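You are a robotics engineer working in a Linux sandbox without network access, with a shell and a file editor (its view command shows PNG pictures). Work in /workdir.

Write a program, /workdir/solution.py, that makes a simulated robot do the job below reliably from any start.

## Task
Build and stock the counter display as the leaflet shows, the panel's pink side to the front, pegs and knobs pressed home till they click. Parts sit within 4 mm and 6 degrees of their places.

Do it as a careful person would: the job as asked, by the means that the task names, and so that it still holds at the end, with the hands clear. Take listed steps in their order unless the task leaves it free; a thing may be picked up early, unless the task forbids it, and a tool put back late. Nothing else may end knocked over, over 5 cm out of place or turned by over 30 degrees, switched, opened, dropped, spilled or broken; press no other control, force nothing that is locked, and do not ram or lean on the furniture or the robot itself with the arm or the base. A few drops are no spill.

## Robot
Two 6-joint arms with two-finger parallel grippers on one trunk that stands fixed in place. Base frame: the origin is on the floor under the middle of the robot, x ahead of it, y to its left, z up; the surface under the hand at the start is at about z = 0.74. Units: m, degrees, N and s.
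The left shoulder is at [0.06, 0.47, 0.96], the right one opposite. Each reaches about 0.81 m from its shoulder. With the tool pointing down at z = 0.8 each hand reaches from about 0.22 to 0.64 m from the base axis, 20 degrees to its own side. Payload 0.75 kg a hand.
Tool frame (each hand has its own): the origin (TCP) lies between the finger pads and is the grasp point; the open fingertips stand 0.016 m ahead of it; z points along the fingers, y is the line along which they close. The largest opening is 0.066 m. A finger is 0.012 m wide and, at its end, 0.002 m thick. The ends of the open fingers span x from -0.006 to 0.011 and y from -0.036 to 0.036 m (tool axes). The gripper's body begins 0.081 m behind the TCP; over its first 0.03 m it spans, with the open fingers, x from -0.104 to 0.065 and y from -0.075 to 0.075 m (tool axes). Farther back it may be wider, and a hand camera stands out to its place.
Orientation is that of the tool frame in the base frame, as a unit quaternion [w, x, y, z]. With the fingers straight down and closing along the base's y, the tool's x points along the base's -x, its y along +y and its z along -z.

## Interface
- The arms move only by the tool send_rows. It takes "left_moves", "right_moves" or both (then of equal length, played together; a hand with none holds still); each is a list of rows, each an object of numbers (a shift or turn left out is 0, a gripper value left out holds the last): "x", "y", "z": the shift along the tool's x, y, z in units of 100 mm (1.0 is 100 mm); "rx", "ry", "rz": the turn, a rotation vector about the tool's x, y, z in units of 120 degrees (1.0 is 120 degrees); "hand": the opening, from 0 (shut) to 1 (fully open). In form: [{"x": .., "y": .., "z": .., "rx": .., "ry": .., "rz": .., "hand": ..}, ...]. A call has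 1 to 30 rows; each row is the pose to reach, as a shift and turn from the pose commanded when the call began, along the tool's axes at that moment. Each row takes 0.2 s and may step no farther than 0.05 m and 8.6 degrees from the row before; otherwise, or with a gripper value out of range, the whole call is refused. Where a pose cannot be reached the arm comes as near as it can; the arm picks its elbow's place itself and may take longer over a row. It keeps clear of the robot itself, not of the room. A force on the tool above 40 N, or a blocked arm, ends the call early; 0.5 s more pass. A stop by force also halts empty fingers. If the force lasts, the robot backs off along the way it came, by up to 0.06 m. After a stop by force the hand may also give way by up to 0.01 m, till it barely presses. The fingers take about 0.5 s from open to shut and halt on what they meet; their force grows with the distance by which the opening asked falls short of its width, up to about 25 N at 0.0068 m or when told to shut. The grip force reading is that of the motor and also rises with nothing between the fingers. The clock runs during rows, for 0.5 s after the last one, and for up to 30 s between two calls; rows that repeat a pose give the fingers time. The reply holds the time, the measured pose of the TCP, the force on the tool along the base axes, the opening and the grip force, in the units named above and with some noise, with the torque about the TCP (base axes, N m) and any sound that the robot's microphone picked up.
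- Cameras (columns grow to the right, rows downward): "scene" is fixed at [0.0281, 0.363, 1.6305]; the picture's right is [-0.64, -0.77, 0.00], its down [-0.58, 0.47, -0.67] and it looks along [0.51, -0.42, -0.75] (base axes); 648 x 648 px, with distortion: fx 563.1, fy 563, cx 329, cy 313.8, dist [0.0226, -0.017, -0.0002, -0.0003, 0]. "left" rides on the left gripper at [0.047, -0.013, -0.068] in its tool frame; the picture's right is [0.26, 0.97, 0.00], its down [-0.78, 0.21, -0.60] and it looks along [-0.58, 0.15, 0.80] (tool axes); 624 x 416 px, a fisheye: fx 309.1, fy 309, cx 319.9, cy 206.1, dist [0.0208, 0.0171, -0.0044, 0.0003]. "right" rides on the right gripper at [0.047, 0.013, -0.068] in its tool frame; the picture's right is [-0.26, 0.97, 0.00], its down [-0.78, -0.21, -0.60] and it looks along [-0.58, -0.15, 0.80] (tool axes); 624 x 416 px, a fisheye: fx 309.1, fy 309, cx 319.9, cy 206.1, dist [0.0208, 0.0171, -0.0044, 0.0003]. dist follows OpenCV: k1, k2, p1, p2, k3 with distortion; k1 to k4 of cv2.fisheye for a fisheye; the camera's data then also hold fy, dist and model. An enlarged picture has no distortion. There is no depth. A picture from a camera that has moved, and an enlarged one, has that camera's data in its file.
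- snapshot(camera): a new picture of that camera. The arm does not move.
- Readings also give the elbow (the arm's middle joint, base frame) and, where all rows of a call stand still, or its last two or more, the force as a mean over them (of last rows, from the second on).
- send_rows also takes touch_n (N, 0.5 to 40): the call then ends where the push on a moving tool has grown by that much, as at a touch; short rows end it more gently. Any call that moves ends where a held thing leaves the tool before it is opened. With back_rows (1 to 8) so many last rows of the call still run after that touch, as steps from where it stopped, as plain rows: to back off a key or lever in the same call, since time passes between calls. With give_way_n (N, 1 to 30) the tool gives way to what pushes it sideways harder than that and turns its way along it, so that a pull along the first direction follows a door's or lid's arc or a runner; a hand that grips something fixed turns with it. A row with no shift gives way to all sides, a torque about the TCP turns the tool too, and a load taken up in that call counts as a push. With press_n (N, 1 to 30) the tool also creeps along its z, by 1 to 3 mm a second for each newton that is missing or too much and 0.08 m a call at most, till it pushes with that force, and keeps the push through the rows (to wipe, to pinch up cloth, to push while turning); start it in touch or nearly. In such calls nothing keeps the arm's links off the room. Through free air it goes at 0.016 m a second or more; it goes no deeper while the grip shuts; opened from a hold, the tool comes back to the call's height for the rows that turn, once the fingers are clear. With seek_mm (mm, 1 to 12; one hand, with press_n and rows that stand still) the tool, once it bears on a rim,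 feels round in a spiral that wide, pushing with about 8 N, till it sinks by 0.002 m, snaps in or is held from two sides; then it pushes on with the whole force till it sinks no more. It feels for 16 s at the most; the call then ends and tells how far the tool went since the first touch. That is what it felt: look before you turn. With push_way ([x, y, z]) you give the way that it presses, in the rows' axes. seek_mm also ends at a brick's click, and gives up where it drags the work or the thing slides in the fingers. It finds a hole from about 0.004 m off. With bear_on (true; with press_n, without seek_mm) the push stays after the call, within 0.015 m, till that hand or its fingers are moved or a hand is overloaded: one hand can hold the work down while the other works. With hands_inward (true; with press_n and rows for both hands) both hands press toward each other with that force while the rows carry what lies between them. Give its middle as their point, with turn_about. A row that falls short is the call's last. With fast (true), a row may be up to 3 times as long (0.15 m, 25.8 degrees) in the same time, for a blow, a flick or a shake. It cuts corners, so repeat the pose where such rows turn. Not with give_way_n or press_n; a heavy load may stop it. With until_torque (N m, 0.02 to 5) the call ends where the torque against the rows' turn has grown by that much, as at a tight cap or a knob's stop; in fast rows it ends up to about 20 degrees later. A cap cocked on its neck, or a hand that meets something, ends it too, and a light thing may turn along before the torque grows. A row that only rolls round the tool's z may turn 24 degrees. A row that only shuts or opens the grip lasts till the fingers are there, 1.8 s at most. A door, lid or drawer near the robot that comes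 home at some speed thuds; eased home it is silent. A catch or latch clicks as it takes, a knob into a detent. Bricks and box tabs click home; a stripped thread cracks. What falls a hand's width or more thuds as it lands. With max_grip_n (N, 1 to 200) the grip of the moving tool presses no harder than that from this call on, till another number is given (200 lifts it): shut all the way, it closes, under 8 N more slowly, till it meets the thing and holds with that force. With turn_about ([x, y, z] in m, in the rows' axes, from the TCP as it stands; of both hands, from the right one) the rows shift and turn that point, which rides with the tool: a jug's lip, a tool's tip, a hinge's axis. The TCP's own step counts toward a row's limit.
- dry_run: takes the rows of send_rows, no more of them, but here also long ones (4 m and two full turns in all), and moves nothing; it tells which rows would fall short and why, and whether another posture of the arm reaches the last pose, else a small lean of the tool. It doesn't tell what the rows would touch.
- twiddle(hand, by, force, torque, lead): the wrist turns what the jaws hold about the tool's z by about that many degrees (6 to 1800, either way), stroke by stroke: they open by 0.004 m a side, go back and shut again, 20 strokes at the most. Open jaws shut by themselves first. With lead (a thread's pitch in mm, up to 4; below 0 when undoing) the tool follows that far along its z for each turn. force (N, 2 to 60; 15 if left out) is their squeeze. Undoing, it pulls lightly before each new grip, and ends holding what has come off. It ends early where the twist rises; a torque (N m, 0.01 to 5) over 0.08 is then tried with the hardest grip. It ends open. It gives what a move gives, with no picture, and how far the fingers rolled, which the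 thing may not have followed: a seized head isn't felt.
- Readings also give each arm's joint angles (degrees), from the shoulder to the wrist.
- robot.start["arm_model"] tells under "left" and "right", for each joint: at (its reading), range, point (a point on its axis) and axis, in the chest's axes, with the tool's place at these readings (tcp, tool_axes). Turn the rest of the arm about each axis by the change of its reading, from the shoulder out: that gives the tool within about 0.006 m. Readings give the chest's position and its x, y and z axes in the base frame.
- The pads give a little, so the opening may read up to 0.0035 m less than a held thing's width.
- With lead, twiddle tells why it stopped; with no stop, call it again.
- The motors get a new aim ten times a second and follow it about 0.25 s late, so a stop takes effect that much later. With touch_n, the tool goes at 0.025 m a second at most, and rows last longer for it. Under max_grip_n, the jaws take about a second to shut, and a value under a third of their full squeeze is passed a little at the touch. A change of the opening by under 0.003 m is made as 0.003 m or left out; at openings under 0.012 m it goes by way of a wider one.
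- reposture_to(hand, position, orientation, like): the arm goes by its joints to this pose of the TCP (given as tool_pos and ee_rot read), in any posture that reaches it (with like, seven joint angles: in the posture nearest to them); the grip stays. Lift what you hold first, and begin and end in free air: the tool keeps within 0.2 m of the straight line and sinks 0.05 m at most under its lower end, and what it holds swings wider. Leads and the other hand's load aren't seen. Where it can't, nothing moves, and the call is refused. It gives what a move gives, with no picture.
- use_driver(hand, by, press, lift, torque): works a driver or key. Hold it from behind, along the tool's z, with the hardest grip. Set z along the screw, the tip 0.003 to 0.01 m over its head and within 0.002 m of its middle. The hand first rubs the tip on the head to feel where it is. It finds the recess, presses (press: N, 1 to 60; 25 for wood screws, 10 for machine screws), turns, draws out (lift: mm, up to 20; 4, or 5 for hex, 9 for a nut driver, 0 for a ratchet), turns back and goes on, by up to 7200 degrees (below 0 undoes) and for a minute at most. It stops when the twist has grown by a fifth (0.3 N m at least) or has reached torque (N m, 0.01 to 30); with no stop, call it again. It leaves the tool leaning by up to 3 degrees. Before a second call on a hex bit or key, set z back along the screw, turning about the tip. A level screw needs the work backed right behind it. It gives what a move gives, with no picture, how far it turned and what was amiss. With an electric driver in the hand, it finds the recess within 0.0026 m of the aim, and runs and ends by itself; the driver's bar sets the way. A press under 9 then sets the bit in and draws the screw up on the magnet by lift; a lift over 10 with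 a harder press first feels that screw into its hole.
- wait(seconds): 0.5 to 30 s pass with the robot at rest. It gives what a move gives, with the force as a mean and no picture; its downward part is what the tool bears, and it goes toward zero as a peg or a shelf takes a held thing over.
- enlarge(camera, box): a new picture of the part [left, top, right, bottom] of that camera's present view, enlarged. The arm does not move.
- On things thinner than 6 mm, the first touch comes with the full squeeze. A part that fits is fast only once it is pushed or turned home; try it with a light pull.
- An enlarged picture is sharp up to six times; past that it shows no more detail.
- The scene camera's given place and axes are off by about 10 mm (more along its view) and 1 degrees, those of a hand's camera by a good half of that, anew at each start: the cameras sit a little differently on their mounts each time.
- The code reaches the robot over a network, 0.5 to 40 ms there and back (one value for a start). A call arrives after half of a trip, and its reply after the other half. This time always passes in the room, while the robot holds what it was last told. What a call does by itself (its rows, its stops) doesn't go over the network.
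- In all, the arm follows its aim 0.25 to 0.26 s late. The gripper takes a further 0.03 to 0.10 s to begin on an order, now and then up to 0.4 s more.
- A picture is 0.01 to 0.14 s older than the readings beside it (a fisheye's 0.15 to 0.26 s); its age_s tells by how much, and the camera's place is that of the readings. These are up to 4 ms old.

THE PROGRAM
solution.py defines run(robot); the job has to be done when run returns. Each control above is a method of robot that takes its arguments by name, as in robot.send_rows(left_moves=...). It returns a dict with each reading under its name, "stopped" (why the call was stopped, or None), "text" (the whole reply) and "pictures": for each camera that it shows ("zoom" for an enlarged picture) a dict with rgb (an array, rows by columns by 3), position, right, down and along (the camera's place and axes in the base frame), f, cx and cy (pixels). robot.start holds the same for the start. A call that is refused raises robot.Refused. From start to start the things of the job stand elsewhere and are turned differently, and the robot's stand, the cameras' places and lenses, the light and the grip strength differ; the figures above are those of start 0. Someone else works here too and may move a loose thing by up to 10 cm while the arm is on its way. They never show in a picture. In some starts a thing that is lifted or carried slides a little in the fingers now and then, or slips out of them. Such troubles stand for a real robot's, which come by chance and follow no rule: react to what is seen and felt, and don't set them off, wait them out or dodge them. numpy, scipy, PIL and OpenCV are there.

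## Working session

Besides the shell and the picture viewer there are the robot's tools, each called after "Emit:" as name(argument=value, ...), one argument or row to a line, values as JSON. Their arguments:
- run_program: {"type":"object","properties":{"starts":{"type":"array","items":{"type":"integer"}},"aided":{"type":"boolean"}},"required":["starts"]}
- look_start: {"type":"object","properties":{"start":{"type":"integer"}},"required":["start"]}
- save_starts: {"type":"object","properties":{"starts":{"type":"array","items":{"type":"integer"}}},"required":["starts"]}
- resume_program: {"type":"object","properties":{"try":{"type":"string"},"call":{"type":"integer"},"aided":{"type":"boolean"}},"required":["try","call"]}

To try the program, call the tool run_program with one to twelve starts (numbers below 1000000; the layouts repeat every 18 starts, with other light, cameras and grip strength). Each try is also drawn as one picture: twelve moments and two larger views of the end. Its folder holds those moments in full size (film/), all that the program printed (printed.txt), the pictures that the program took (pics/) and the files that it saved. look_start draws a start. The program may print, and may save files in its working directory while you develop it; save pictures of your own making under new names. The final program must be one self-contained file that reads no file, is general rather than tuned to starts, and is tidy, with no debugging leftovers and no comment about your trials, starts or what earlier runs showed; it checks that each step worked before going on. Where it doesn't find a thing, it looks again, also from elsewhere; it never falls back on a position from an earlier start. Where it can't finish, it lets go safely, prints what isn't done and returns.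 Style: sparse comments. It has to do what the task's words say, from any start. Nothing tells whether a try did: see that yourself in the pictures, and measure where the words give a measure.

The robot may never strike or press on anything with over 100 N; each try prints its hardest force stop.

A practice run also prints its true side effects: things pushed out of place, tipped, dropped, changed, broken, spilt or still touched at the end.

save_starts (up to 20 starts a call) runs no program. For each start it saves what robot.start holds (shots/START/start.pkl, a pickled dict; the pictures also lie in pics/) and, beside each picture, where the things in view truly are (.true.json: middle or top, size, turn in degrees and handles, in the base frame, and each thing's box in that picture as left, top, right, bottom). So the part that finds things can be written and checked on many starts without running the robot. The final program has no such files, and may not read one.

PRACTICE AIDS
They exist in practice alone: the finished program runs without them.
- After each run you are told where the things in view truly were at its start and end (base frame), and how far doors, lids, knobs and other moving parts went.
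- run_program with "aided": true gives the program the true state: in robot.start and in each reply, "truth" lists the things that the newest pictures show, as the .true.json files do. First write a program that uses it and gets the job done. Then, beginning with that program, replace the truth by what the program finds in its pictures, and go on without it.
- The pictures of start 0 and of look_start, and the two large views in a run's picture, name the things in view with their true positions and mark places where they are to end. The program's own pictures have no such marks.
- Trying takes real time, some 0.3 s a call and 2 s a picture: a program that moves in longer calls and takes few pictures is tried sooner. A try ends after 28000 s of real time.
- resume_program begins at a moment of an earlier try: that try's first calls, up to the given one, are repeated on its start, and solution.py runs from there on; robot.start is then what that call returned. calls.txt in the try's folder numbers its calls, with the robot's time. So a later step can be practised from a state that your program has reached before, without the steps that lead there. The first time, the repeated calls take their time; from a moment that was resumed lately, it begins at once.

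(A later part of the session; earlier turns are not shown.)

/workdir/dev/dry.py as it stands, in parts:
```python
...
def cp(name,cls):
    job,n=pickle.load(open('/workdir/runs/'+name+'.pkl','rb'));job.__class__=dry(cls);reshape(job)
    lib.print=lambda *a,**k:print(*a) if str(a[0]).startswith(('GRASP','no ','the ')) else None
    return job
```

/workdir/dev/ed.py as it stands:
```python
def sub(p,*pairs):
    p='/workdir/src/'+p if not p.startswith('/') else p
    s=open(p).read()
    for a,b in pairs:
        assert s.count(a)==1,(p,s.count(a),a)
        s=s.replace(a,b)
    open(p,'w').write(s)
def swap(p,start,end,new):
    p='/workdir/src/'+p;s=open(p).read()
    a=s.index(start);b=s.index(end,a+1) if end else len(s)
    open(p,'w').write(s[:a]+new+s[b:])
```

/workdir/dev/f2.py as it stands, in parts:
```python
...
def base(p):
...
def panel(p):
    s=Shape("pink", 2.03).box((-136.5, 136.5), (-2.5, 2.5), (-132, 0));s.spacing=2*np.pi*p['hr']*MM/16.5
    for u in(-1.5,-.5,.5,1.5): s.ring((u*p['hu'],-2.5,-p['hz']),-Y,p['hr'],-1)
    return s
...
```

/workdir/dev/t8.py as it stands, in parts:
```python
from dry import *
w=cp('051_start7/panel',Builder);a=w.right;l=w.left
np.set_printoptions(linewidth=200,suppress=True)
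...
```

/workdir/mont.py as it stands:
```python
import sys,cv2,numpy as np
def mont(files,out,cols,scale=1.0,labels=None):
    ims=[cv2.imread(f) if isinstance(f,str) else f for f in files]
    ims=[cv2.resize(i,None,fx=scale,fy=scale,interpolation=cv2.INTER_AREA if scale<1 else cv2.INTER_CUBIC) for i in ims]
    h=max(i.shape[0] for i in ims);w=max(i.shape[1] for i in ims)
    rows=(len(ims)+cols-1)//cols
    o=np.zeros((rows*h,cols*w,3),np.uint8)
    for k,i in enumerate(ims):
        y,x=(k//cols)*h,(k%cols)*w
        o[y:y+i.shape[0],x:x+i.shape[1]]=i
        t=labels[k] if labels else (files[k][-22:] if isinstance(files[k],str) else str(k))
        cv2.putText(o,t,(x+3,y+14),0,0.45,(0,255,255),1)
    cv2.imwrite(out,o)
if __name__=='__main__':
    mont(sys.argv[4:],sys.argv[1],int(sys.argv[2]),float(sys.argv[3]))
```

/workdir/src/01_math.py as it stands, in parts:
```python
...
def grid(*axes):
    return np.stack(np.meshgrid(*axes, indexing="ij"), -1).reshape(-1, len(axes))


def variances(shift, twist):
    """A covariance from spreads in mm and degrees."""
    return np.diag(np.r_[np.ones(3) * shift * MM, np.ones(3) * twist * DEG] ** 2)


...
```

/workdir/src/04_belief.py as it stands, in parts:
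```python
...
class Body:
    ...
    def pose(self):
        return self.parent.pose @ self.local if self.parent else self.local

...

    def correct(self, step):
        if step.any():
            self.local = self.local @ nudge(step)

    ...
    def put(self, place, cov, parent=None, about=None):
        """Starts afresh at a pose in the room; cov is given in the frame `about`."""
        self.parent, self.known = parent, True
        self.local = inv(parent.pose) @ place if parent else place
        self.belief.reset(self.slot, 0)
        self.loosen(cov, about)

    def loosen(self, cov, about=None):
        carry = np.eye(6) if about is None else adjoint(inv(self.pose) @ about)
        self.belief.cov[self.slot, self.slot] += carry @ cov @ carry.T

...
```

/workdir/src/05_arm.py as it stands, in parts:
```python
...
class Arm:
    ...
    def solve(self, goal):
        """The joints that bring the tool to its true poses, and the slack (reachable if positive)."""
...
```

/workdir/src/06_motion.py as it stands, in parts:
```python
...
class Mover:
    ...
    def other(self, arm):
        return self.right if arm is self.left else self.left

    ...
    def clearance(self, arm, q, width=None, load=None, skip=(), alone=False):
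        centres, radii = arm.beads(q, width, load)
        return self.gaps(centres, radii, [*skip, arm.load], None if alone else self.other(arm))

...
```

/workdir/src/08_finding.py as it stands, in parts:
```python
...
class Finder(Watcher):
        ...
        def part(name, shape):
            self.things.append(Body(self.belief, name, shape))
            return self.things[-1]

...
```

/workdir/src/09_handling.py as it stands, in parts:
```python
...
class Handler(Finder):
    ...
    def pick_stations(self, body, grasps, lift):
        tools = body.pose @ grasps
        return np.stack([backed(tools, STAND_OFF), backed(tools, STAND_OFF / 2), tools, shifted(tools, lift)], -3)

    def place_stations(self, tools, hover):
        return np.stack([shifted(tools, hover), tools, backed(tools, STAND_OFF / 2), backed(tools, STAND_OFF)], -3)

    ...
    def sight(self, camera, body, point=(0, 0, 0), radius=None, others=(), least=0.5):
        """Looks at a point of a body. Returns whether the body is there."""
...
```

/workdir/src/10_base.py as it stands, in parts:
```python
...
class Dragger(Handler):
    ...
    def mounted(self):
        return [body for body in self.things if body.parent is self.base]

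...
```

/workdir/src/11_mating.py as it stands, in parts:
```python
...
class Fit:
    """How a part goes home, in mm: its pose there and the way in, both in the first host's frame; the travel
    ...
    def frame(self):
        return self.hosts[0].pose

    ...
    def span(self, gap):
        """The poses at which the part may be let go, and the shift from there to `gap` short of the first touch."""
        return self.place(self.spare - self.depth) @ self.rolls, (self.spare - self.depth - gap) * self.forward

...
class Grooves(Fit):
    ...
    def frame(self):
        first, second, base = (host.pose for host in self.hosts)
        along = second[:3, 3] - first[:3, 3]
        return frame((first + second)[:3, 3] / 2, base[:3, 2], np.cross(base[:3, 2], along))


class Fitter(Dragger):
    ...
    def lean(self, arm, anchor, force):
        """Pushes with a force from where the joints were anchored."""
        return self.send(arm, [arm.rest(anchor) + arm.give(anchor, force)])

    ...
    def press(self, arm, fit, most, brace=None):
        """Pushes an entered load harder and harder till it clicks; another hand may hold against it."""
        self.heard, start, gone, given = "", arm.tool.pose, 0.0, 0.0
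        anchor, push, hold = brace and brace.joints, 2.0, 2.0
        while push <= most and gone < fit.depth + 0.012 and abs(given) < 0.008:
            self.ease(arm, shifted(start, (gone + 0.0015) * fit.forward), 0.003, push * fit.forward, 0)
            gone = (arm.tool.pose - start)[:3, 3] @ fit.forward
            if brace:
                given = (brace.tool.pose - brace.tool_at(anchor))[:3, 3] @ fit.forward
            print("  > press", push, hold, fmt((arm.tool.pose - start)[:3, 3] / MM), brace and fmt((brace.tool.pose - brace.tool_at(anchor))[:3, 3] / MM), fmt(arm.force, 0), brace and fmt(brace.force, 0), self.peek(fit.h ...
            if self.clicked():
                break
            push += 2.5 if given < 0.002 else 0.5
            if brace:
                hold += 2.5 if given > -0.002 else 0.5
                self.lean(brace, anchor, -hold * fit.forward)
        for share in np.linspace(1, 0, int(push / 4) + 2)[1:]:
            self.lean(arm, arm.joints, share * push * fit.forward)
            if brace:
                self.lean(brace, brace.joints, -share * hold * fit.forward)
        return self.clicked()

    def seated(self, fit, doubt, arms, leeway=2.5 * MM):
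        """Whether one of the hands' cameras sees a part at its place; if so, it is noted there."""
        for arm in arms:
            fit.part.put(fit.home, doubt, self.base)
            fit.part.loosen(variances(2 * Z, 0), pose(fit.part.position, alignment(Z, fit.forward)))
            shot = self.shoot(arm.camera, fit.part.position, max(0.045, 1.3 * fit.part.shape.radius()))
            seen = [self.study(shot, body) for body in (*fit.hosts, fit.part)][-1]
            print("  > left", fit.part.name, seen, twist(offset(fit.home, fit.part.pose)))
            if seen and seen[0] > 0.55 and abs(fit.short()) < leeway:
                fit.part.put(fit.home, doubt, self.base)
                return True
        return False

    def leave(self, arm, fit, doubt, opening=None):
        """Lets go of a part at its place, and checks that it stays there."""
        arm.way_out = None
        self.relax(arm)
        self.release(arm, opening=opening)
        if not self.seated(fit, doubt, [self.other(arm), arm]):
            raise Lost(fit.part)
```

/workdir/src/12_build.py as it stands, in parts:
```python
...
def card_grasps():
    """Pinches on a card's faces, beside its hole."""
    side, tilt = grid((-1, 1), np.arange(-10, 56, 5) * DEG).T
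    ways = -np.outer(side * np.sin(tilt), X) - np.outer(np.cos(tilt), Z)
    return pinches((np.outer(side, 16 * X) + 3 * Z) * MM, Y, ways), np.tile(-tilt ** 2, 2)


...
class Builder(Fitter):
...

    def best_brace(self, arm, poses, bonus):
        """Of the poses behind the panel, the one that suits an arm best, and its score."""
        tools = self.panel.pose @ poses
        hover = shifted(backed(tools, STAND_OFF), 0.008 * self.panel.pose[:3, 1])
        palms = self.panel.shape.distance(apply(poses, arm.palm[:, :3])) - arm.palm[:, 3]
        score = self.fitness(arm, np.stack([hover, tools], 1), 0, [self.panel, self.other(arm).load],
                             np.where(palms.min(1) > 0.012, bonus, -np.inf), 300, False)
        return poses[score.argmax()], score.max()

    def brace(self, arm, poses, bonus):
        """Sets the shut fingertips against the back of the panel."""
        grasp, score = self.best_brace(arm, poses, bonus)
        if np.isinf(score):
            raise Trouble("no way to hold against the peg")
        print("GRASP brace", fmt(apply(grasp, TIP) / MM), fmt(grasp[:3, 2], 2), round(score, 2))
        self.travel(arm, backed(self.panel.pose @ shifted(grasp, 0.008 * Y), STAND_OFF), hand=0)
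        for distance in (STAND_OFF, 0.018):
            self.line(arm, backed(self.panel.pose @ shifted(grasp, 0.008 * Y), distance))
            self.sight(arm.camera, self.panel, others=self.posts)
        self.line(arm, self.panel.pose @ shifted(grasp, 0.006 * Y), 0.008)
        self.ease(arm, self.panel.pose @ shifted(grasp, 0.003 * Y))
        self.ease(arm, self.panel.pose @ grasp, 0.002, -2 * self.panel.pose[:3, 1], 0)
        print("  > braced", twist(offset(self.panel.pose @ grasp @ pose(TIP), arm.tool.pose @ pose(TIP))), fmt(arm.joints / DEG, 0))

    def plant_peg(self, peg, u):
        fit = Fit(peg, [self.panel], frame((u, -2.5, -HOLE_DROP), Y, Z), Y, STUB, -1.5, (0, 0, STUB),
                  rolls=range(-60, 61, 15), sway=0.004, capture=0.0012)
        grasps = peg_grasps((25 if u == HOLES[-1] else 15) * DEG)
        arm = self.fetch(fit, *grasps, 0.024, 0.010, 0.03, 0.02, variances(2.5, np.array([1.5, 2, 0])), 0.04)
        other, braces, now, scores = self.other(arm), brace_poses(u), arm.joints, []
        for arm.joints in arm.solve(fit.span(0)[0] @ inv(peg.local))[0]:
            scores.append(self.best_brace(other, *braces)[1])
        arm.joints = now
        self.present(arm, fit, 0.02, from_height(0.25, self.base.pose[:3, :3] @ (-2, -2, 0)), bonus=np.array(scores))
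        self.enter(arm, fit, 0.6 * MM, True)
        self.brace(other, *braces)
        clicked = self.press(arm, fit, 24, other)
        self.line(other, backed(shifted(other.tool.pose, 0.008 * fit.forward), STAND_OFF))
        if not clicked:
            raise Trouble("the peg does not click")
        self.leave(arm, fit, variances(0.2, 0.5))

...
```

View /workdir/v/a.png

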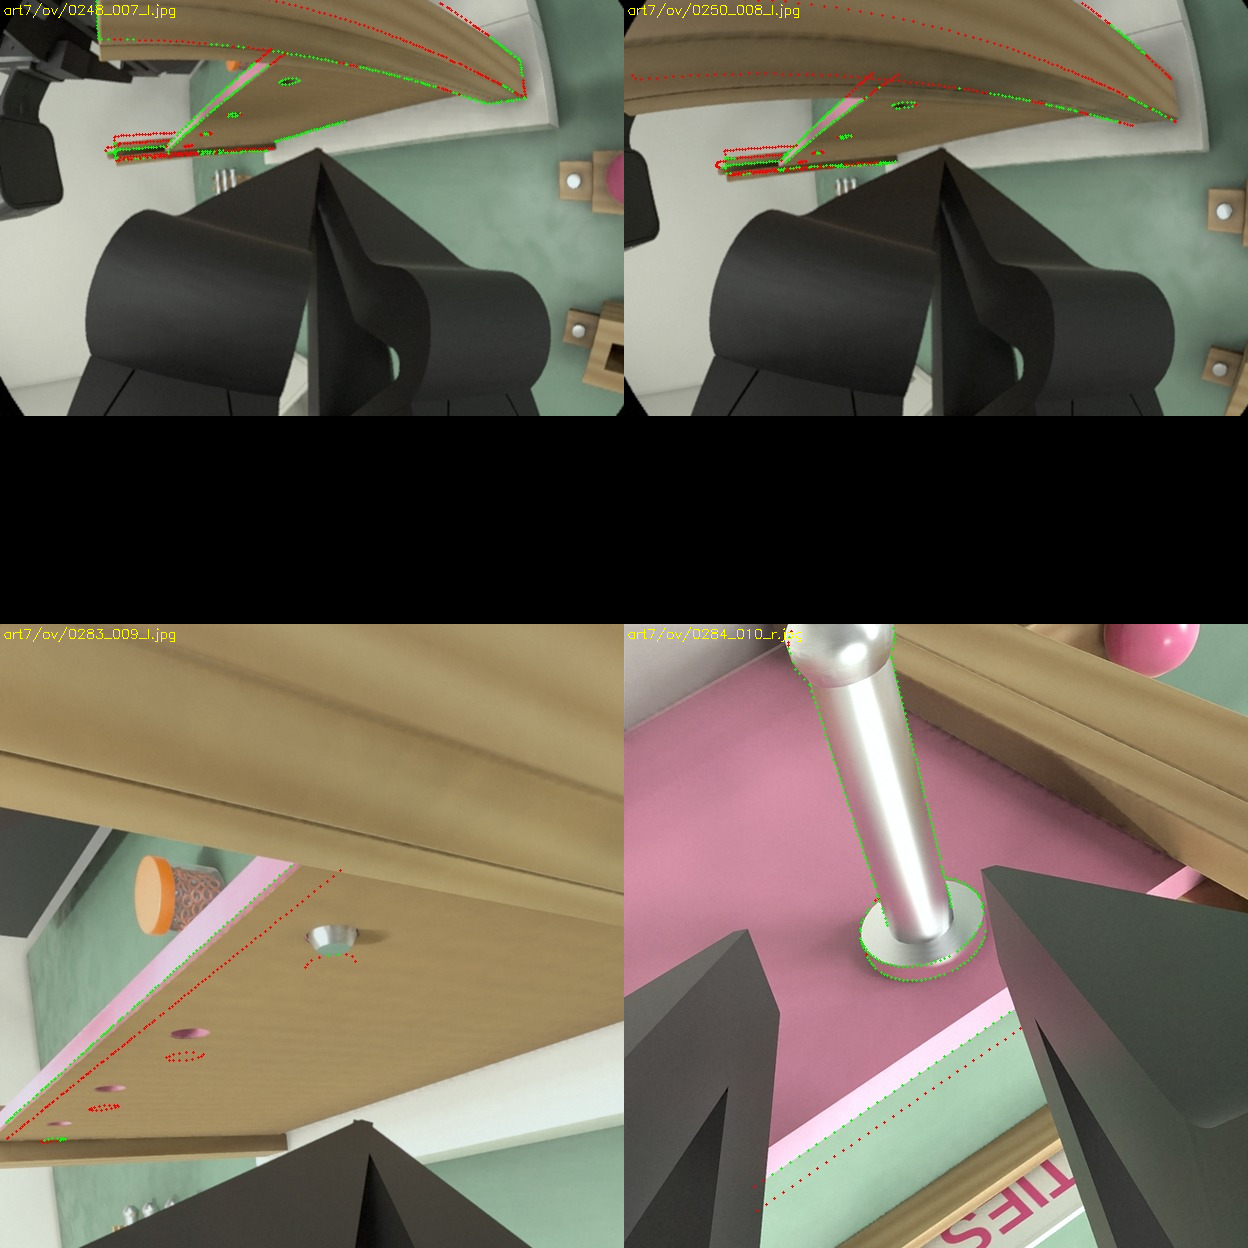

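```bash
cd /workdir; cat > /tmp/e.py <<'EOF'
from ed import *
sub('11_mating.py',
("""        for share in np.linspace(1, 0, int(push / 4) + 2)[1:]:
            self.lean(arm, arm.joints, share * push * fit.forward)
            if brace:
                self.lean(brace, brace.joints, -share * hold * fit.forward)
""","""        reached = arm.joints
        for share in np.linspace(1, 0, int(push / 5) + 2)[1:]:
            self.lean(arm, reached, share * push * fit.forward)
            if brace:
                self.lean(brace, anchor, -share * hold * fit.forward)
"""),
("""            fit.part.put(fit.home, doubt, self.base)
            fit.part.loosen(""","""            fit.part.put(fit.home, doubt, carrier)
            fit.part.loosen("""),
("""                fit.part.put(fit.home, doubt, self.base)
                return True""","""                fit.part.put(fit.home, doubt, carrier)
                return True"""),
('''it is noted there."""
''','''it is noted there."""
        carrier = self.base if self.base in fit.hosts else fit.hosts[0]
'''))
sub('10_base.py',("        return [body for body in self.things if body.parent is self.base]","        return [body for body in self.things if body.rides_on(self.base)]"))
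sub('04_belief.py',("    def correct(self, step):\n        if step.any():","""    def rides_on(self, other):
        return self.parent is other or isinstance(self.parent, Body) and self.parent.rides_on(other)

    def correct(self, step):
        if step.any():"""))
sub('12_build.py',
("self.sight(arm.camera, self.panel, others=self.posts)","self.sight(arm.camera, self.panel)"),
("    def best_brace(",'''    def right_panel(self):
        """Notes that the panel, left alone, stands upright again."""
        foot = self.base.pose @ pose(SOCKET_V * MM * Y)
        self.panel.put(foot @ pose(PANEL_HEIGHT * MM * Z), variances(np.array([1, 0.4, 0.2]), np.array([0.5, 0.1, 0.2])),
                       self.base, foot)

    def best_brace('''),
("""        if not clicked:
""","""        self.right_panel()
        if not clicked:
"""),
("        self.leave(arm, fit, variances(0.2, 0.5))","        self.leave(arm, fit, variances(0.2, 0.5), eyes=[arm, other])"))
sub('11_mating.py',("def leave(self, arm, fit, doubt, opening=None):","def leave(self, arm, fit, doubt, opening=None, eyes=None):"),
("if not self.seated(fit, doubt, [self.other(arm), arm]):","if not self.seated(fit, doubt, eyes or [self.other(arm), arm]):"))
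EOF
./py /tmp/e.py; cat > dev/t9.py <<'EOF'
from dry import *
w=cp('051_start7/panel',Builder);a=w.right
np.set_printoptions(linewidth=220,suppress=True,precision=1)
for p,u in zip(w.pegs,HOLES): p.put(w.panel.pose@frame(np.array((u,-2.5,-18))*MM,Y,Z),variances(.1,.1),w.panel)
g,b=card_grasps();side,tilt=np.tile(grid((-1,1),np.arange(-10,56,5)).T,2)
for c,p,u in zip(w.cards,w.pegs,HOLES):
    fit=Fit(c,[w.panel,p],pose((u,-2.5-CARD_OUT,-HOLE_DROP)),Y,53-CARD_OUT,9,(0,0,0))
    T,h=fit.span(.02);st=w.place_stations(T[0]@g,h);pk=w.pick_stations(c,g,.035*Z)
    print(c.name,c.position)
    for k in range(len(g)):
        if tilt[k]%10 != 5: continue
        o=[]
        for S in (pk[k],st[k]):
            q,s=a.solve(S);o.append('sl %5.2f e%3d room %s'%(s.min(),q[:,2].min()/DEG,w.clearance(a,q,.026,None,[c],True)/MM))
        if u in(-96,96): print('  ',k//28,side[k],'%3d'%tilt[k],' | '.join(o))
EOF
./py t9.py
```

```text
red card [ 0.6 -0.4  0.8]
   0 -1  -5 sl  0.31 e 52 room [40.7 33.6 26.9 36.1] | sl -0.89 e 11 room [10.7  8.3 18.8 28.5]
   0 -1   5 sl  0.30 e 50 room [35.9 30.3 24.7 35. ] | sl -1.52 e 11 room [23.9  3.3  5.6 18.8]
   0 -1  15 sl  0.26 e 46 room [33.7 24.6 22.  33.8] | sl -2.11 e 11 room [27.8 -2.4  8.1 19.4]
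   0 -1  25 sl  0.20 e 40 room [30.1 21.2 17.5 32.2] | sl -2.67 e 11 room [34.5 10.7 19.  26.5]
   0 -1  35 sl  0.10 e 31 room [25.4 16.4 15.  30.4] | sl -3.18 e 11 room [36.5 13.3 22.7 32.4]
   0 -1  45 sl -0.12 e 11 room [19.5 12.9  7.5 28.3] | sl -3.63 e 11 room [33.2 18.9 26.5 31.6]
   0 -1  55 sl -0.27 e 11 room [14.   7.6  2.5 24.3] | sl -4.01 e 11 room [26.3 20.8 27.5 36. ]
   0 1  -5 sl  0.31 e 52 room [40.5 33.4 26.7 37.8] | sl -1.08 e 11 room [18.9 -3.3  6.8 23.4]
   0 1   5 sl  0.32 e 52 room [40.5 33.4 26.7 37.8] | sl -0.47 e 11 room [11.   6.  14.8 23.1]
   0 1  15 sl  0.30 e 52 room [39.5 32.8 26.7 37.8] | sl  0.15 e 33 room [11.5  1.1  7.9 27.4]
   0 1  25 sl  0.26 e 50 room [38.5 30.3 22.1 37. ] | sl  0.42 e 55 room [12.  -1.   7.7 24. ]
   0 1  35 sl  0.21 e 47 room [36.  30.3 22.1 35. ] | sl  0.50 e 67 room [12.5 -1.   6.2 15.1]
   0 1  45 sl  0.13 e 42 room [34.1 28.7 22.1 33.2] | sl  0.44 e 77 room [ 9.  -4.   2.4  2.4]
   0 1  55 sl  0.02 e 35 room [36.1 30.4 22.1 29.8] | sl  0.42 e 84 room [ -0.3  -7.8 -14.1  -4.4]
   1 -1  -5 sl  0.31 e 51 room [40.3 33.5 26.6 36. ] | sl -1.02 e 11 room [13.4 13.6 23.3 31.3]
   1 -1   5 sl  0.29 e 49 room [35.9 28.5 23.9 34.9] | sl -1.64 e 11 room [24.3 -2.2  2.7 16.7]
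   1 -1  15 sl  0.25 e 45 room [33.7 24.1 18.7 33.5] | sl -2.23 e 11 room [30.6 -0.  11.8 21.8]
   1 -1  25 sl  0.18 e 39 room [30.2 20.1 15.  31.7] | sl -2.78 e 11 room [33.9  8.8 17.7 27.8]
   1 -1  35 sl  0.07 e 29 room [25.4 15.5 14.8 29.7] | sl -3.27 e 11 room [38.5 15.5 21.7 30.1]
   1 -1  45 sl -0.13 e 11 room [19.4 12.9 14.6 27.5] | sl -3.71 e 11 room [27.6 20.7 27.  33.2]
   1 -1  55 sl -0.32 e 11 room [14.3  7.2 12.1 26.4] | sl -4.08 e 11 room [20.  20.7 27.6 34.5]
   1 1  -5 sl  0.31 e 51 room [40.6 33.4 26.7 37.8] | sl -1.20 e 11 room [19.5 -5.3  5.  21.3]
   1 1   5 sl  0.32 e 52 room [40.5 33.4 26.7 37.8] | sl -0.59 e 11 room [10.9  9.4 17.3 24.8]
   1 1  15 sl  0.31 e 52 room [39.7 33.4 26.7 37.8] | sl  0.03 e 23 room [11.6  1.8  8.  27.4]
   1 1  25 sl  0.27 e 51 room [38.5 30.3 24.4 37.8] | sl  0.39 e 51 room [12.  -0.6  7.7 23.9]
   1 1  35 sl  0.22 e 48 room [36.  30.2 22.1 35.1] | sl  0.48 e 64 room [12.6 -1.   6.2 19.3]
   1 1  45 sl  0.15 e 43 room [35.6 29.6 22.1 35. ] | sl  0.46 e 75 room [13.1 -3.1  4.2 13.5]
   1 1  55 sl  0.04 e 36 room [36.1 29.9 22.1 31.9] | sl  0.42 e 82 room [ 9.2 -4.6  1.8  8. ]
yellow card [ 0.6 -0.4  0.8]
blue card [ 0.6 -0.4  0.8]
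purple card [ 0.6 -0.4  0.8]
   0 -1  -5 sl  0.52 e 75 room [40.9 33.5 26.8 35.1] | sl  0.45 e 74 room [10.   1.8  9.1 20. ]
   0 -1   5 sl  0.52 e 74 room [35.  29.7 24.2 34.1] | sl  0.23 e 62 room [10.9  1.8  9.1 29.5]
   0 -1  15 sl  0.49 e 72 room [33.  24.  21.3 32.9] | sl -0.01 e 46 room [11.6  1.8  8.  27.4]
   0 -1  25 sl  0.42 e 68 room [29.6 20.2 16.4 31.3] | sl -0.37 e 16 room [12.  -0.6  7.7 23.9]
   0 -1  35 sl  0.31 e 64 room [25.1 15.4 14.6 29.6] | sl -0.51 e 11 room [12.6 -1.   8.6 19.8]
   0 -1  45 sl  0.20 e 59 room [19.5 12.6  8.8 27.6] | sl -0.84 e 11 room [13.1 -3.4  8.4 20. ]
   0 -1  55 sl  0.07 e 53 room [12.9 12.5  3.6 25.7] | sl -1.17 e 11 room [ 6.6 -5.1  3.2 10.6]
   0 1  -5 sl  0.52 e 75 room [42.1 33.5 26.8 37.6] | sl  0.30 e 71 room [10.2 -7.7  0.6  8.6]
   0 1   5 sl  0.52 e 75 room [41.6 33.4 26.7 37.6] | sl  0.49 e 81 room [  9.7 -11.3  -6.5  -1.1]
   0 1  15 sl  0.50 e 75 room [40.5 33.4 26.7 37.6] | sl  0.66 e 90 room [  1.9 -13.6 -11.   -7.2]
   0 1  25 sl  0.47 e 74 room [38.5 30.3 23.6 35.7] | sl  0.64 e 98 room [  1.7 -16.1 -14.3  -9.5]
   0 1  35 sl  0.41 e 71 room [36.  30.3 22.1 35.1] | sl  0.57 e105 room [ -0.3 -17.5 -13.1  -9.5]
   0 1  45 sl  0.34 e 68 room [36.  30.3 22.1 32.6] | sl  0.58 e110 room [ 12.6 -17.4 -12.5  -5.6]
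   0 1  55 sl  0.25 e 64 room [37.4 30.4 22.2 30.1] | sl  0.67 e114 room [ 13.7 -15.3  -9.5  -2.3]
   1 -1  -5 sl  0.52 e 75 room [40.7 33.2 26.  35. ] | sl  0.67 e 72 room [10.2  1.8  9.1 22.3]
   1 -1   5 sl  0.51 e 73 room [35.  27.9 23.  33.7] | sl  0.54 e 59 room [11.   1.8  9.1 29.5]
   1 -1  15 sl  0.48 e 71 room [33.  23.6 17.8 32.6] | sl  0.29 e 42 room [11.5  1.1  7.9 27.4]
   1 -1  25 sl  0.43 e 67 room [29.7 19.2 14.6 30.9] | sl -0.11 e 11 room [12.  -1.   7.7 22.7]
   1 -1  35 sl  0.36 e 63 room [25.1 14.4 14.5 28.9] | sl -0.54 e 11 room [12.5 -1.1 10.2 20.5]
   1 -1  45 sl  0.28 e 58 room [19.5 12.6 14.  26.7] | sl -0.91 e 11 room [ 9.  -4.2  6.2 18.9]
   1 -1  55 sl  0.17 e 51 room [13.  12.3 13.7 25.5] | sl -1.24 e 11 room [  5.  -14.   -6.1  -0.7]
   1 1  -5 sl  0.52 e 75 room [42.1 33.4 26.7 37.6] | sl  0.61 e 68 room [10.  -3.8  5.5 11.9]
   1 1   5 sl  0.52 e 75 room [41.7 33.4 26.7 37.6] | sl  0.74 e 79 room [10.9 -9.2 -2.5  1.5]
   1 1  15 sl  0.51 e 75 room [40.5 33.4 26.7 37.6] | sl  0.76 e 88 room [  4.4 -17.3  -7.5  -7.5]
   1 1  25 sl  0.48 e 74 room [38.5 31.9 26.6 36.5] | sl  0.65 e 97 room [  2.5 -15.8 -15.3  -9.5]
   1 1  35 sl  0.42 e 72 room [36.  30.3 23.3 35.1] | sl  0.58 e104 room [  1.3 -14.8 -13.   -9.5]
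   1 1  45 sl  0.32 e 69 room [36.  30.3 22.8 34.4] | sl  0.58 e109 room [  5.3 -15.4 -13.5  -6.6]
   1 1  55 sl  0.21 e 65 room [36.4 30.3 23.5 32.3] | sl  0.67 e113 room [ 13.8 -16.9  -9.5  -2.3]
```

Emit:
resume_program(
  try="051_start7",
  call=221,
  aided=true,
)

```text
start 7: the program ran to its end; ended at 660 s after 227 calls; force stops 0; side effects: none; picture: runs/061_start7/film.png
truly, at the start (base frame, m): display base middle [0.593, -0.125, 0.757], turned -93.0 degrees; grooved post middle [0.555, 0.28, 0.854], turned -180.0 degrees; grooved post middle [0.555, 0.21, 0.854], turned -180.0 degrees; pink peg panel middle [0.746, 0.2, 0.81], turned -90.0 degrees; header sign middle [0.695, 0.2, 0.769], turned -90.0 degrees; red hair tie card middle [0.625, -0.442, 0.784], turned -90.0 degrees; yellow hair tie card middle [0.565, -0.358, 0.784], turned -90.0 degrees; blue hair tie card middle [0.625, -0.358, 0.784], turned -90.0 degrees; purple hair tie card middle [0.565, -0.442, 0.784], turned -90.0 degrees; black elastics tub middle [0.414, -0.186, 0.761], turned -135.0 degrees; orange elastics tub middle [0.426, -0.077, 0.761], turned 47.0 degrees; green elastics tub middle [0.57, 0.105, 0.761], turned 68.0 degrees; pink post knob middle [0.457, 0.251, 0.76], turned -91.0 degrees; pink post knob middle [0.457, 0.197, 0.76], turned -93.0 degrees; display peg middle [0.466, -0.331, 0.761], turned -90.0 degrees; display peg middle [0.466, -0.377, 0.761], turned -90.0 degrees
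truly, at the end (base frame, m): display base middle [0.359, -0.014, 0.757], turned -88.0 degrees; grooved post middle [0.402, 0.13, 0.858], turned -88.0 degrees; grooved post middle [0.412, -0.154, 0.858], turned 92.0 degrees; pink peg panel middle [0.407, -0.011, 0.84], turned -88.0 degrees; header sign middle [0.695, 0.2, 0.769], turned -90.0 degrees; red hair tie card middle [0.625, -0.442, 0.784], turned -90.0 degrees; yellow hair tie card middle [0.565, -0.358, 0.784], turned -90.0 degrees; blue hair tie card middle [0.625, -0.358, 0.784], turned -90.0 degrees; purple hair tie card middle [0.565, -0.442, 0.784], turned -90.0 degrees; black elastics tub middle [0.382, -0.342, 0.761], turned -165.0 degrees; orange elastics tub middle [0.26, -0.266, 0.761], turned 16.0 degrees; green elastics tub middle [0.377, 0.237, 0.761], turned 98.0 degrees; pink post knob middle [0.457, 0.251, 0.76], turned -91.0 degrees; pink post knob middle [0.457, 0.197, 0.76], turned -93.0 degrees; display peg middle [0.466, -0.331, 0.761], turned -90.0 degrees; display peg middle [0.383, -0.043, 0.887], turned -87.0 degrees
CHECKPOINT peg0 288
CHECKPOINT peg1 353
CHECKPOINT peg2 435
FAILED peg3 lib.Trouble: the fingers missed the peg
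```

```bash
cd /workdir; ./l 061 150 | cut -c1-150; ./lg 061 | tail -32 | head -24
```

```text
STEP peg0 t=350.4
GRASP peg right [0.0 -3.6 -23.3] z [0.00 -0.97 0.26] x [0.00 -0.26 -0.97] -0.26
  > at peg [-0.2 0.5 -0.1][-0.0 -0.1 -0.0] [-0 25 119 -0 22 -1]
  > regarded peg aside [-0.1 2.1 3.2] gaps [20.5] sd [0.54 0.90 0.46] tilt [2.4 0.7 0.3]
  > seen peg aside [-0.1 1.6 1.2] gaps [7.3] sd [0.38 0.85 0.26] tilt [-1.1 0.2 -0.0]
  > eased peg aside [-0.0 0.7 0.6] gaps [4.1] sd [0.44 0.86 0.33] tilt [-0.2 0.2 0.2]
  > eased peg aside [0.0 -0.1 1.2] gaps [1.8] sd [0.44 0.87 0.34] tilt [-0.2 0.2 0.1]
  > eased peg aside [0.0 -0.3 0.4] gaps [2.5] sd [0.45 0.87 0.35] tilt [0.0 -0.0 -0.1]
  > pecked peg aside [0.0 -0.3 0.5] gaps [-4.1] sd [0.49 0.88 0.40] tilt [0.3 -0.2 -0.1]
  > seen peg aside [0.0 -0.4 0.1] gaps [0.2] sd [0.40 0.88 0.25] tilt [-1.5 0.8 -0.3]
GRASP brace [-96.0 5.7 -31.0] [0.62 -0.59 -0.52] -0.3
  > braced [-1.3 -3.1 -3.0][0.1 -0.4 0.4] [26 51 62 61 92 -21]
  > press 2.0 2.0 [-0.3 0.6 0.3] [-0.2 0.0 0.1] [-13 -16 1] [23 -10 -6] [[[0.409, -0.01, 0.842], -88.0, 88, [0.774, 0.909]]]
  > press 4.5 4.5 [1.1 0.5 0.6] [-0.5 0.1 0.6] [0 8 1] [2 1 -4] [[[0.409, -0.01, 0.842], -88.0, 88, [0.774, 0.909]]]
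  > press 7.0 7.0 [1.6 0.9 0.6] [-0.7 0.3 2.6] [-12 -8 3] [-2 4 -3] [[[0.409, -0.009, 0.842], -88.0, 88, [0.774, 0.91]]]
  > press 9.5 9.5 [2.4 0.8 0.3] [-0.6 0.3 2.9] [3 19 -2] [4 2 -2] [[[0.409, -0.009, 0.842], -88.0, 88, [0.774, 0.91]]]
  > press 12.0 12.0 [3.7 0.9 0.3] [-0.8 0.5 3.1] [-22 -19 1] [22 -6 -2] [[[0.409, -0.009, 0.842], -88.0, 88, [0.774, 0.91]]]
  > press 14.5 14.5 [4.1 1.0 0.3] [-0.9 0.8 3.2] [-20 -13 3] [8 2 -1] [[[0.409, -0.009, 0.842], -88.0, 88, [0.774, 0.91]]]
#273 {'left': 1} [0.432, 0.0944, 0.902] F[13.9, 0.6, -1.2] w0.0 g23.6 heard: snap
  > press 17.0 17.0 [6.4 -0.2 -0.6] [-2.4 0.2 4.7] [-23 -16 1] [8 3 0] [[[0.408, -0.01, 0.841], -88.0, 88, [0.774, 0.907]]]
  > left peg (np.float64(0.9018271849415846), np.float64(208.32207972150604)) [0.0 0.1 -0.0][-0.2 0.5 0.0]
CHECKPOINT peg0 288
STEP peg1 t=437.1
GRASP peg right [0.0 -3.7 -23.4] z [0.00 -0.98 0.17] x [0.00 -0.17 -0.98] -0.21
  > at peg [0.4 0.4 0.0][-0.0 -0.0 0.0] [-7 27 114 2 31 -10]
  > regarded peg aside [0.1 -2.8 3.2] gaps [23.7] sd [0.60 0.95 0.44] tilt [-3.6 0.4 -0.3]
  > seen peg aside [-0.0 0.1 -1.9] gaps [4.4] sd [0.24 0.22 0.19] tilt [1.7 -0.4 0.2]
  > eased peg aside [0.0 -0.4 -1.1] gaps [4.2] sd [0.31 0.30 0.28] tilt [0.2 0.0 -0.0]
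  > eased peg aside [0.0 -0.5 -0.6] gaps [2.3] sd [0.32 0.31 0.29] tilt [-0.1 -0.2 -0.1]
  > eased peg aside [0.0 0.2 1.2] gaps [2.5] sd [0.33 0.31 0.30] tilt [-0.1 0.1 0.0]
  > eased peg aside [0.0 -0.6 0.7] gaps [0.9] sd [0.34 0.33 0.31] tilt [-0.1 -0.2 -0.1]
  > pecked peg aside [-0.0 0.5 -0.2] gaps [-3.3] sd [0.37 0.36 0.34] tilt [0.1 -0.3 0.0]
  > seen peg aside [-0.0 0.4 0.1] gaps [0.9] sd [0.36 0.43 0.23] tilt [-1.4 0.2 0.1]
GRASP brace [-32.0 6.4 -31.0] [0.70 -0.41 -0.59] 0.02
  > braced [-0.5 -1.2 -1.2][0.0 -0.1 -0.2] [32 48 65 62 75 5]
  > press 2.0 2.0 [0.3 -0.1 0.2] [0.0 0.1 0.1] [-17 -19 -0] [23 -11 -7] [[[0.409, -0.01, 0.84], -88.0, 88, [0.774, 0.906]]]
  > press 4.5 4.5 [1.3 -0.1 -0.0] [-0.4 0.4 0.2] [-15 -17 1] [3 1 -3] [[[0.409, -0.01, 0.84], -88.0, 88, [0.774, 0.906]]]
  > press 7.0 7.0 [2.5 0.8 0.6] [0.0 0.9 0.8] [-21 -22 0] [-2 4 -2] [[[0.409, -0.01, 0.841], -88.0, 88, [0.774, 0.907]]]
  > press 9.5 9.5 [4.2 0.2 0.0] [0.1 1.1 1.0] [-7 4 8] [14 -4 -1] [[[0.409, -0.01, 0.84], -88.0, 88, [0.774, 0.907]]]
  > press 12.0 12.0 [4.5 0.2 -0.2] [-0.1 1.1 1.3] [-23 -17 1] [10 1 -2] [[[0.409, -0.01, 0.84], -88.0, 88, [0.774, 0.906]]]
#340 {'left': 1} [0.4329, 0.0357, 0.8969] F[10.9, -0.4, -1.5] w0.0 g23.5 heard: snap
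  > press 14.5 14.5 [6.3 -0.1 -0.6] [-1.6 1.0 1.8] [-25 -18 -1] [12 1 -2] [[[0.408, -0.01, 0.84], -88.0, 88, [0.774, 0.906]]]
  > left peg (np.float64(0.9701869512395738), np.float64(187.24608158923775)) [0.0 0.0 -0.1][-0.3 -0.1 0.0]
CHECKPOINT peg1 353
STEP peg2 t=526.1
GRASP peg right [0.0 -3.6 -23.3] z [0.00 -0.97 0.26] x [0.00 -0.26 -0.97] -0.15
  > at peg [-0.6 -0.4 0.2][-0.1 -0.1 -0.1] [-14 26 116 9 24 -23]
  > regarded peg aside [-0.0 2.6 3.4] gaps [19.3] sd [0.98 1.02 0.67] tilt [-0.2 0.9 0.5]
  > seen peg aside [0.1 -1.3 0.6] gaps [5.5] sd [0.42 0.78 0.24] tilt [-0.9 -0.7 -0.1]
  > eased peg aside [0.0 -0.7 -1.3] gaps [2.7] sd [0.46 0.79 0.31] tilt [0.1 -0.1 -0.1]
  > eased peg aside [-0.0 0.8 -0.1] gaps [1.9] sd [0.47 0.79 0.32] tilt [0.1 -0.0 0.2]
  > eased peg aside [0.0 -1.1 -1.0] gaps [2.8] sd [0.47 0.79 0.32] tilt [0.3 -0.1 -0.2]
  > eased peg aside [0.0 -1.0 -0.7] gaps [2.8] sd [0.47 0.79 0.33] tilt [0.3 -0.1 -0.2]
  > pecked peg aside [-0.0 -0.5 -1.0] gaps [-3.2] sd [0.49 0.80 0.36] tilt [0.2 0.1 -0.3]
  > seen peg aside [-0.0 -0.7 -1.1] gaps [1.7] sd [0.48 0.77 0.26] tilt [-2.2 0.1 -0.4]
  > seen peg aside [0.0 -0.3 0.2] gaps [4.3] sd [0.40 0.73 0.23] tilt [2.5 -0.2 -0.0]
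  > eased peg aside [-0.0 1.0 -0.7] gaps [2.8] sd [0.47 0.75 0.33] tilt [0.1 0.1 -0.0]
  > eased peg aside [-0.0 0.3 0.1] gaps [1.3] sd [0.47 0.75 0.34] tilt [-0.0 -0.1 0.2]
  > pecked peg aside [-0.0 0.8 0.5] gaps [-3.4] sd [0.50 0.76 0.37] tilt [0.1 0.1 -0.1]
  > seen peg aside [-0.0 0.6 0.4] gaps [1.6] sd [0.47 0.74 0.25] tilt [-2.3 0.2 -0.1]
  > seen peg aside [0.1 -1.1 0.9] gaps [3.2] sd [0.38 0.70 0.23] tilt [2.4 -0.1 0.1]
  > eased peg aside [-0.0 -0.1 -0.9] gaps [2.4] sd [0.45 0.72 0.33] tilt [0.1 0.2 0.0]
  > eased peg aside [-0.0 0.2 0.6] gaps [1.8] sd [0.46 0.72 0.34] tilt [-0.2 0.1 0.0]
  > eased peg aside [0.1 -1.4 -0.1] gaps [4.0] sd [0.47 0.73 0.35] tilt [0.2 0.1 -0.5]
  > eased peg aside [-0.0 0.8 -0.4] gaps [2.7] sd [0.47 0.73 0.36] tilt [-0.2 -0.2 0.1]
  > pecked peg aside [-0.0 0.9 -0.5] gaps [-2.9] sd [0.50 0.74 0.40] tilt [0.3 -0.1 0.2]
  > seen peg aside [-0.1 0.8 -0.4] gaps [1.3] sd [0.46 0.72 0.25] tilt [-1.8 -0.1 0.1]
GRASP brace [18.0 6.4 -18.0] [0.79 -0.41 -0.46] -0.34
  > braced [-0.8 -3.0 -1.7][-0.1 -0.4 0.2] [35 52 59 71 73 1]
  > press 2.0 2.0 [0.3 0.5 0.6] [-0.1 -0.0 0.1] [-13 -15 -0] [23 -14 -5] [[[0.409, -0.011, 0.84], -88.0, 88, [0.774, 0.906]]]
  > press 4.5 4.5 [0.8 0.6 0.4] [-0.3 0.1 0.3] [-6 1 7] [0 2 -2] [[[0.409, -0.011, 0.84], -88.0, 88, [0.774, 0.906]]]
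  > press 7.0 7.0 [1.6 1.0 0.1] [-0.1 -0.1 0.8] [-16 -13 3] [4 0 -1] [[[0.409, -0.011, 0.84], -88.0, 88, [0.774, 0.906]]]
  > press 9.5 9.5 [1.9 1.0 0.2] [-0.2 0.1 0.7] [-10 0 -2] [13 -3 -3] [[[0.409, -0.011, 0.84], -88.0, 88, [0.774, 0.906]]]
  > press 12.0 12.0 [2.3 1.0 0.2] [-1.3 0.2 0.5] [-18 -11 3] [15 -3 -3] [[[0.408, -0.011, 0.84], -88.0, 89, [0.774, 0.906]]]
#423 {'right': 3} [0.3863, -0.0466, 0.8988] F[-21.0, -11.0, 1.8] w0.0086 g32.7 heard: snap
  > press 14.5 14.5 [5.0 0.2 -0.1] [-2.6 -0.2 1.0] [-21 -11 2] [22 -7 -2] [[[0.408, -0.012, 0.84], -88.0, 89, [0.774, 0.906]]]
  > left peg (np.float64(0.8950847471695035), np.float64(181.7022036754092)) [0.1 0.0 1.6][-0.3 0.4 0.0]
CHECKPOINT peg2 435
STEP peg3 t=634.0
GRASP peg right [0.0 -3.6 -23.3] z [0.00 -0.97 0.26] x [0.00 0.26 0.97] -0.15
  > at peg [0.0 0.2 0.7][0.1 0.3 -0.1] [-21 27 115 13 25 147]
the fingers missed the peg
Traceback (most recent call last):
lib.Trouble: the fingers missed the peg

#436 reposture_to {'hand': 'left'} [0.4618, 0.0229, 0.9354] F[-4.2, 1.8, -2.9] w0.0 g23.7
#437 {'left': 21} [0.2668, 0.4407, 1.0702] F[2.9, 2.1, 1.5] w0.0 g23.6
#438 reposture_to {'hand': 'right'} [0.3733, -0.0458, 0.9475] F[4.4, 6.7, 1.0] w0.0246 g0.0
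#439 {'right': 28} [0.4523, -0.3008, 0.8721] F[1.7, 1.2, 5.4] w0.0246 g0.1
#440 {'right': 11} [0.4484, -0.3331, 0.8137] F[-0.1, 1.4, -1.4] w0.0246 g0.1
   see 0441_036_r peg 0.89 243 [1.8 0.4 -1.9][-1.2 3.7 0.0]
#442 {'right': 6} [0.4514, -0.3342, 0.7913] F[1.5, 2.0, 5.7] w0.0246 g0.0
   see 0443_037_r peg 0.89 245 [-0.9 0.2 0.9][-0.1 0.0 0.0]
#444 {'right': 7} [0.4587, -0.3351, 0.7714] F[-7.7, -2.3, 5.0] w0.0246 g0.0
#445 {'right': 2} [0.4579, -0.3355, 0.7696] F[3.6, 0.8, 3.9] w0.0246 g0.1
  > at peg [0.0 0.2 0.7][0.1 0.3 -0.1] [-21 27 115 13 25 147]
#446 {'right': 1} [0.4579, -0.3334, 0.7696] F[-0.8, 2.5, -4.2] w0.0172 g33.2
#447 {'right': 1} [0.4582, -0.3335, 0.7696] F[-1.59, -1.5, 0.41] w0.0242 g0.0
#448 {'right': 8} [0.4456, -0.3337, 0.8134] F[11.2, 4.3, -8.2] w0.0242 g0.0
the fingers missed the peg
Traceback (most recent call last):
  File "/workdir/dev/harness.py", line 85, in steps
    try: job.persist(f,*a)
         ~~~~~~~~~~~^^^^^^
  File "/workdir/src/12_build.py", line 243, in persist
    raise trouble
  File "/workdir/src/12_build.py", line 239, in persist
    return step(*parts)
  File "/workdir/src/12_build.py", line 184, in plant_peg
```

```bash
cd /workdir; ls runs/061*/ov | tail -4; python3 mont.py v/a.png 2 1 runs/061*/ov/0441_036_r.jpg runs/061*/ov/0443_037_r.jpg $(ls runs/061*/ov/* | head -2); grep -h -A12 "GRASP peg" runs/05[4-7]*/log.txt | grep "GRASP\|at peg\|missed"
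```

```text
0404_034_l.jpg
0435_035_r.jpg
0441_036_r.jpg
0443_037_r.jpg
GRASP peg right [0.0 -2.8 -9.2] z [0.00 -0.94 0.34] x [0.00 -0.34 -0.94] -1.39
GRASP peg right [0.0 -3.9 -22.3] z [0.00 -0.97 0.26] x [0.00 -0.26 -0.97] -0.31
GRASP peg right [0.0 -3.9 -22.3] z [0.00 -0.97 0.26] x [0.00 -0.26 -0.97] -0.31
  > at peg [-0.5 0.1 -0.2][-0.0 -0.3 -0.3] [-0 25 119 -0 22 -1]
GRASP peg right [0.0 -3.7 -23.4] z [0.00 -0.98 0.17] x [0.00 -0.17 -0.98] -0.29
  > at peg [-0.2 -0.2 0.0][-0.0 -0.1 0.1] [0 26 114 -0 30 -1]
```

View /workdir/v/a.png

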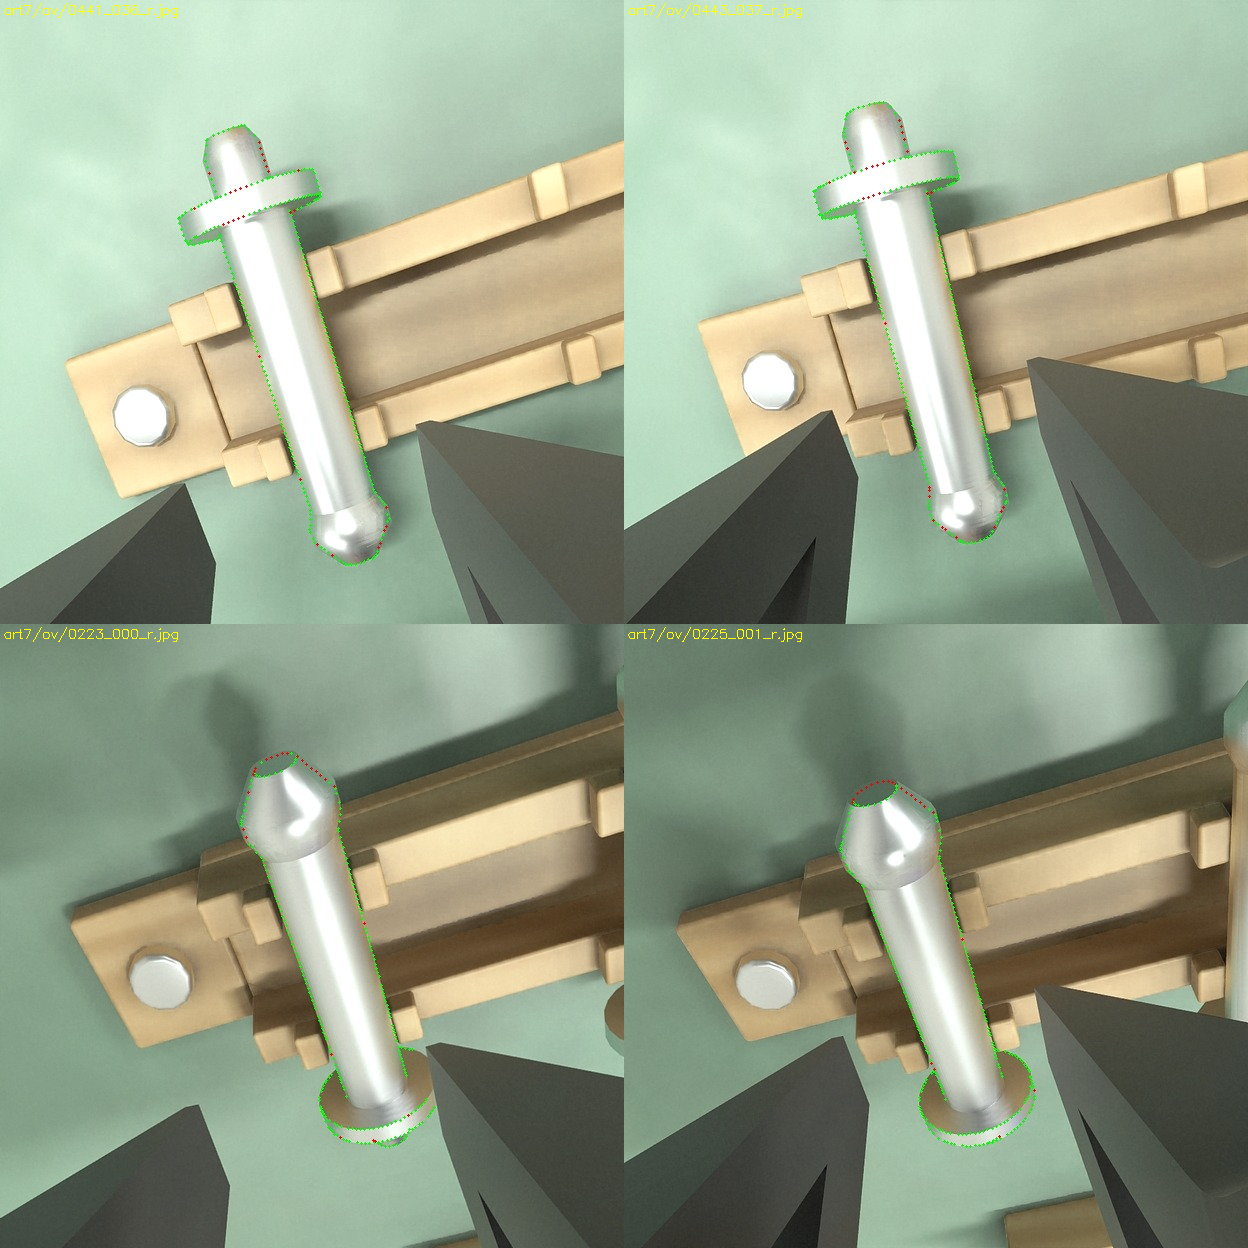

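```bash
cd /workdir; for r in 054 055 056 057; do echo $r; grep -h "GRASP peg\|at peg\|missed" runs/$r*/log.txt; done; ls runs/061*/pics | head -5; cat > /tmp/r.py <<'EOF'
from lib import *
import json
from PIL import Image
ims=[]
fs=sorted(glob.glob('/workdir/runs/061_start7/pics/*zoom*.png'))
print(len(fs),fs[:3],fs[-3:])
EOF
./py /tmp/r.py
```

```text
054
GRASP peg right [0.0 -2.8 -9.2] z [0.00 -0.94 0.34] x [0.00 -0.34 -0.94] -1.39
the fingers missed the peg
    raise Trouble(f"the fingers missed the {body.name}")
lib.Trouble: the fingers missed the peg
055
GRASP peg right [0.0 -3.9 -22.3] z [0.00 -0.97 0.26] x [0.00 -0.26 -0.97] -0.31
  > at peg [0.5 1.0 -0.1][-0.1 -0.1 -0.3] [-0 25 119 -1 22 -0]
056
GRASP peg right [0.0 -3.9 -22.3] z [0.00 -0.97 0.26] x [0.00 -0.26 -0.97] -0.31
  > at peg [-0.5 0.1 -0.2][-0.0 -0.3 -0.3] [-0 25 119 -0 22 -1]
the fingers missed the peg
    raise Trouble(f"the fingers missed the {body.name}")
lib.Trouble: the fingers missed the peg
057
GRASP peg right [0.0 -3.7 -23.4] z [0.00 -0.98 0.17] x [0.00 -0.17 -0.98] -0.29
  > at peg [-0.2 -0.2 0.0][-0.0 -0.1 0.1] [0 26 114 -0 30 -1]
258_right.json
258_right.png
260_zoom.json
260_zoom.png
262_zoom.json
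26 ['/workdir/runs/061_start7/pics/260_zoom.png', '/workdir/runs/061_start7/pics/262_zoom.png', '/workdir/runs/061_start7/pics/279_zoom.png'] ['/workdir/runs/061_start7/pics/480_zoom.png', '/workdir/runs/061_start7/pics/486_zoom.png', '/workdir/runs/061_start7/pics/488_zoom.png']
```

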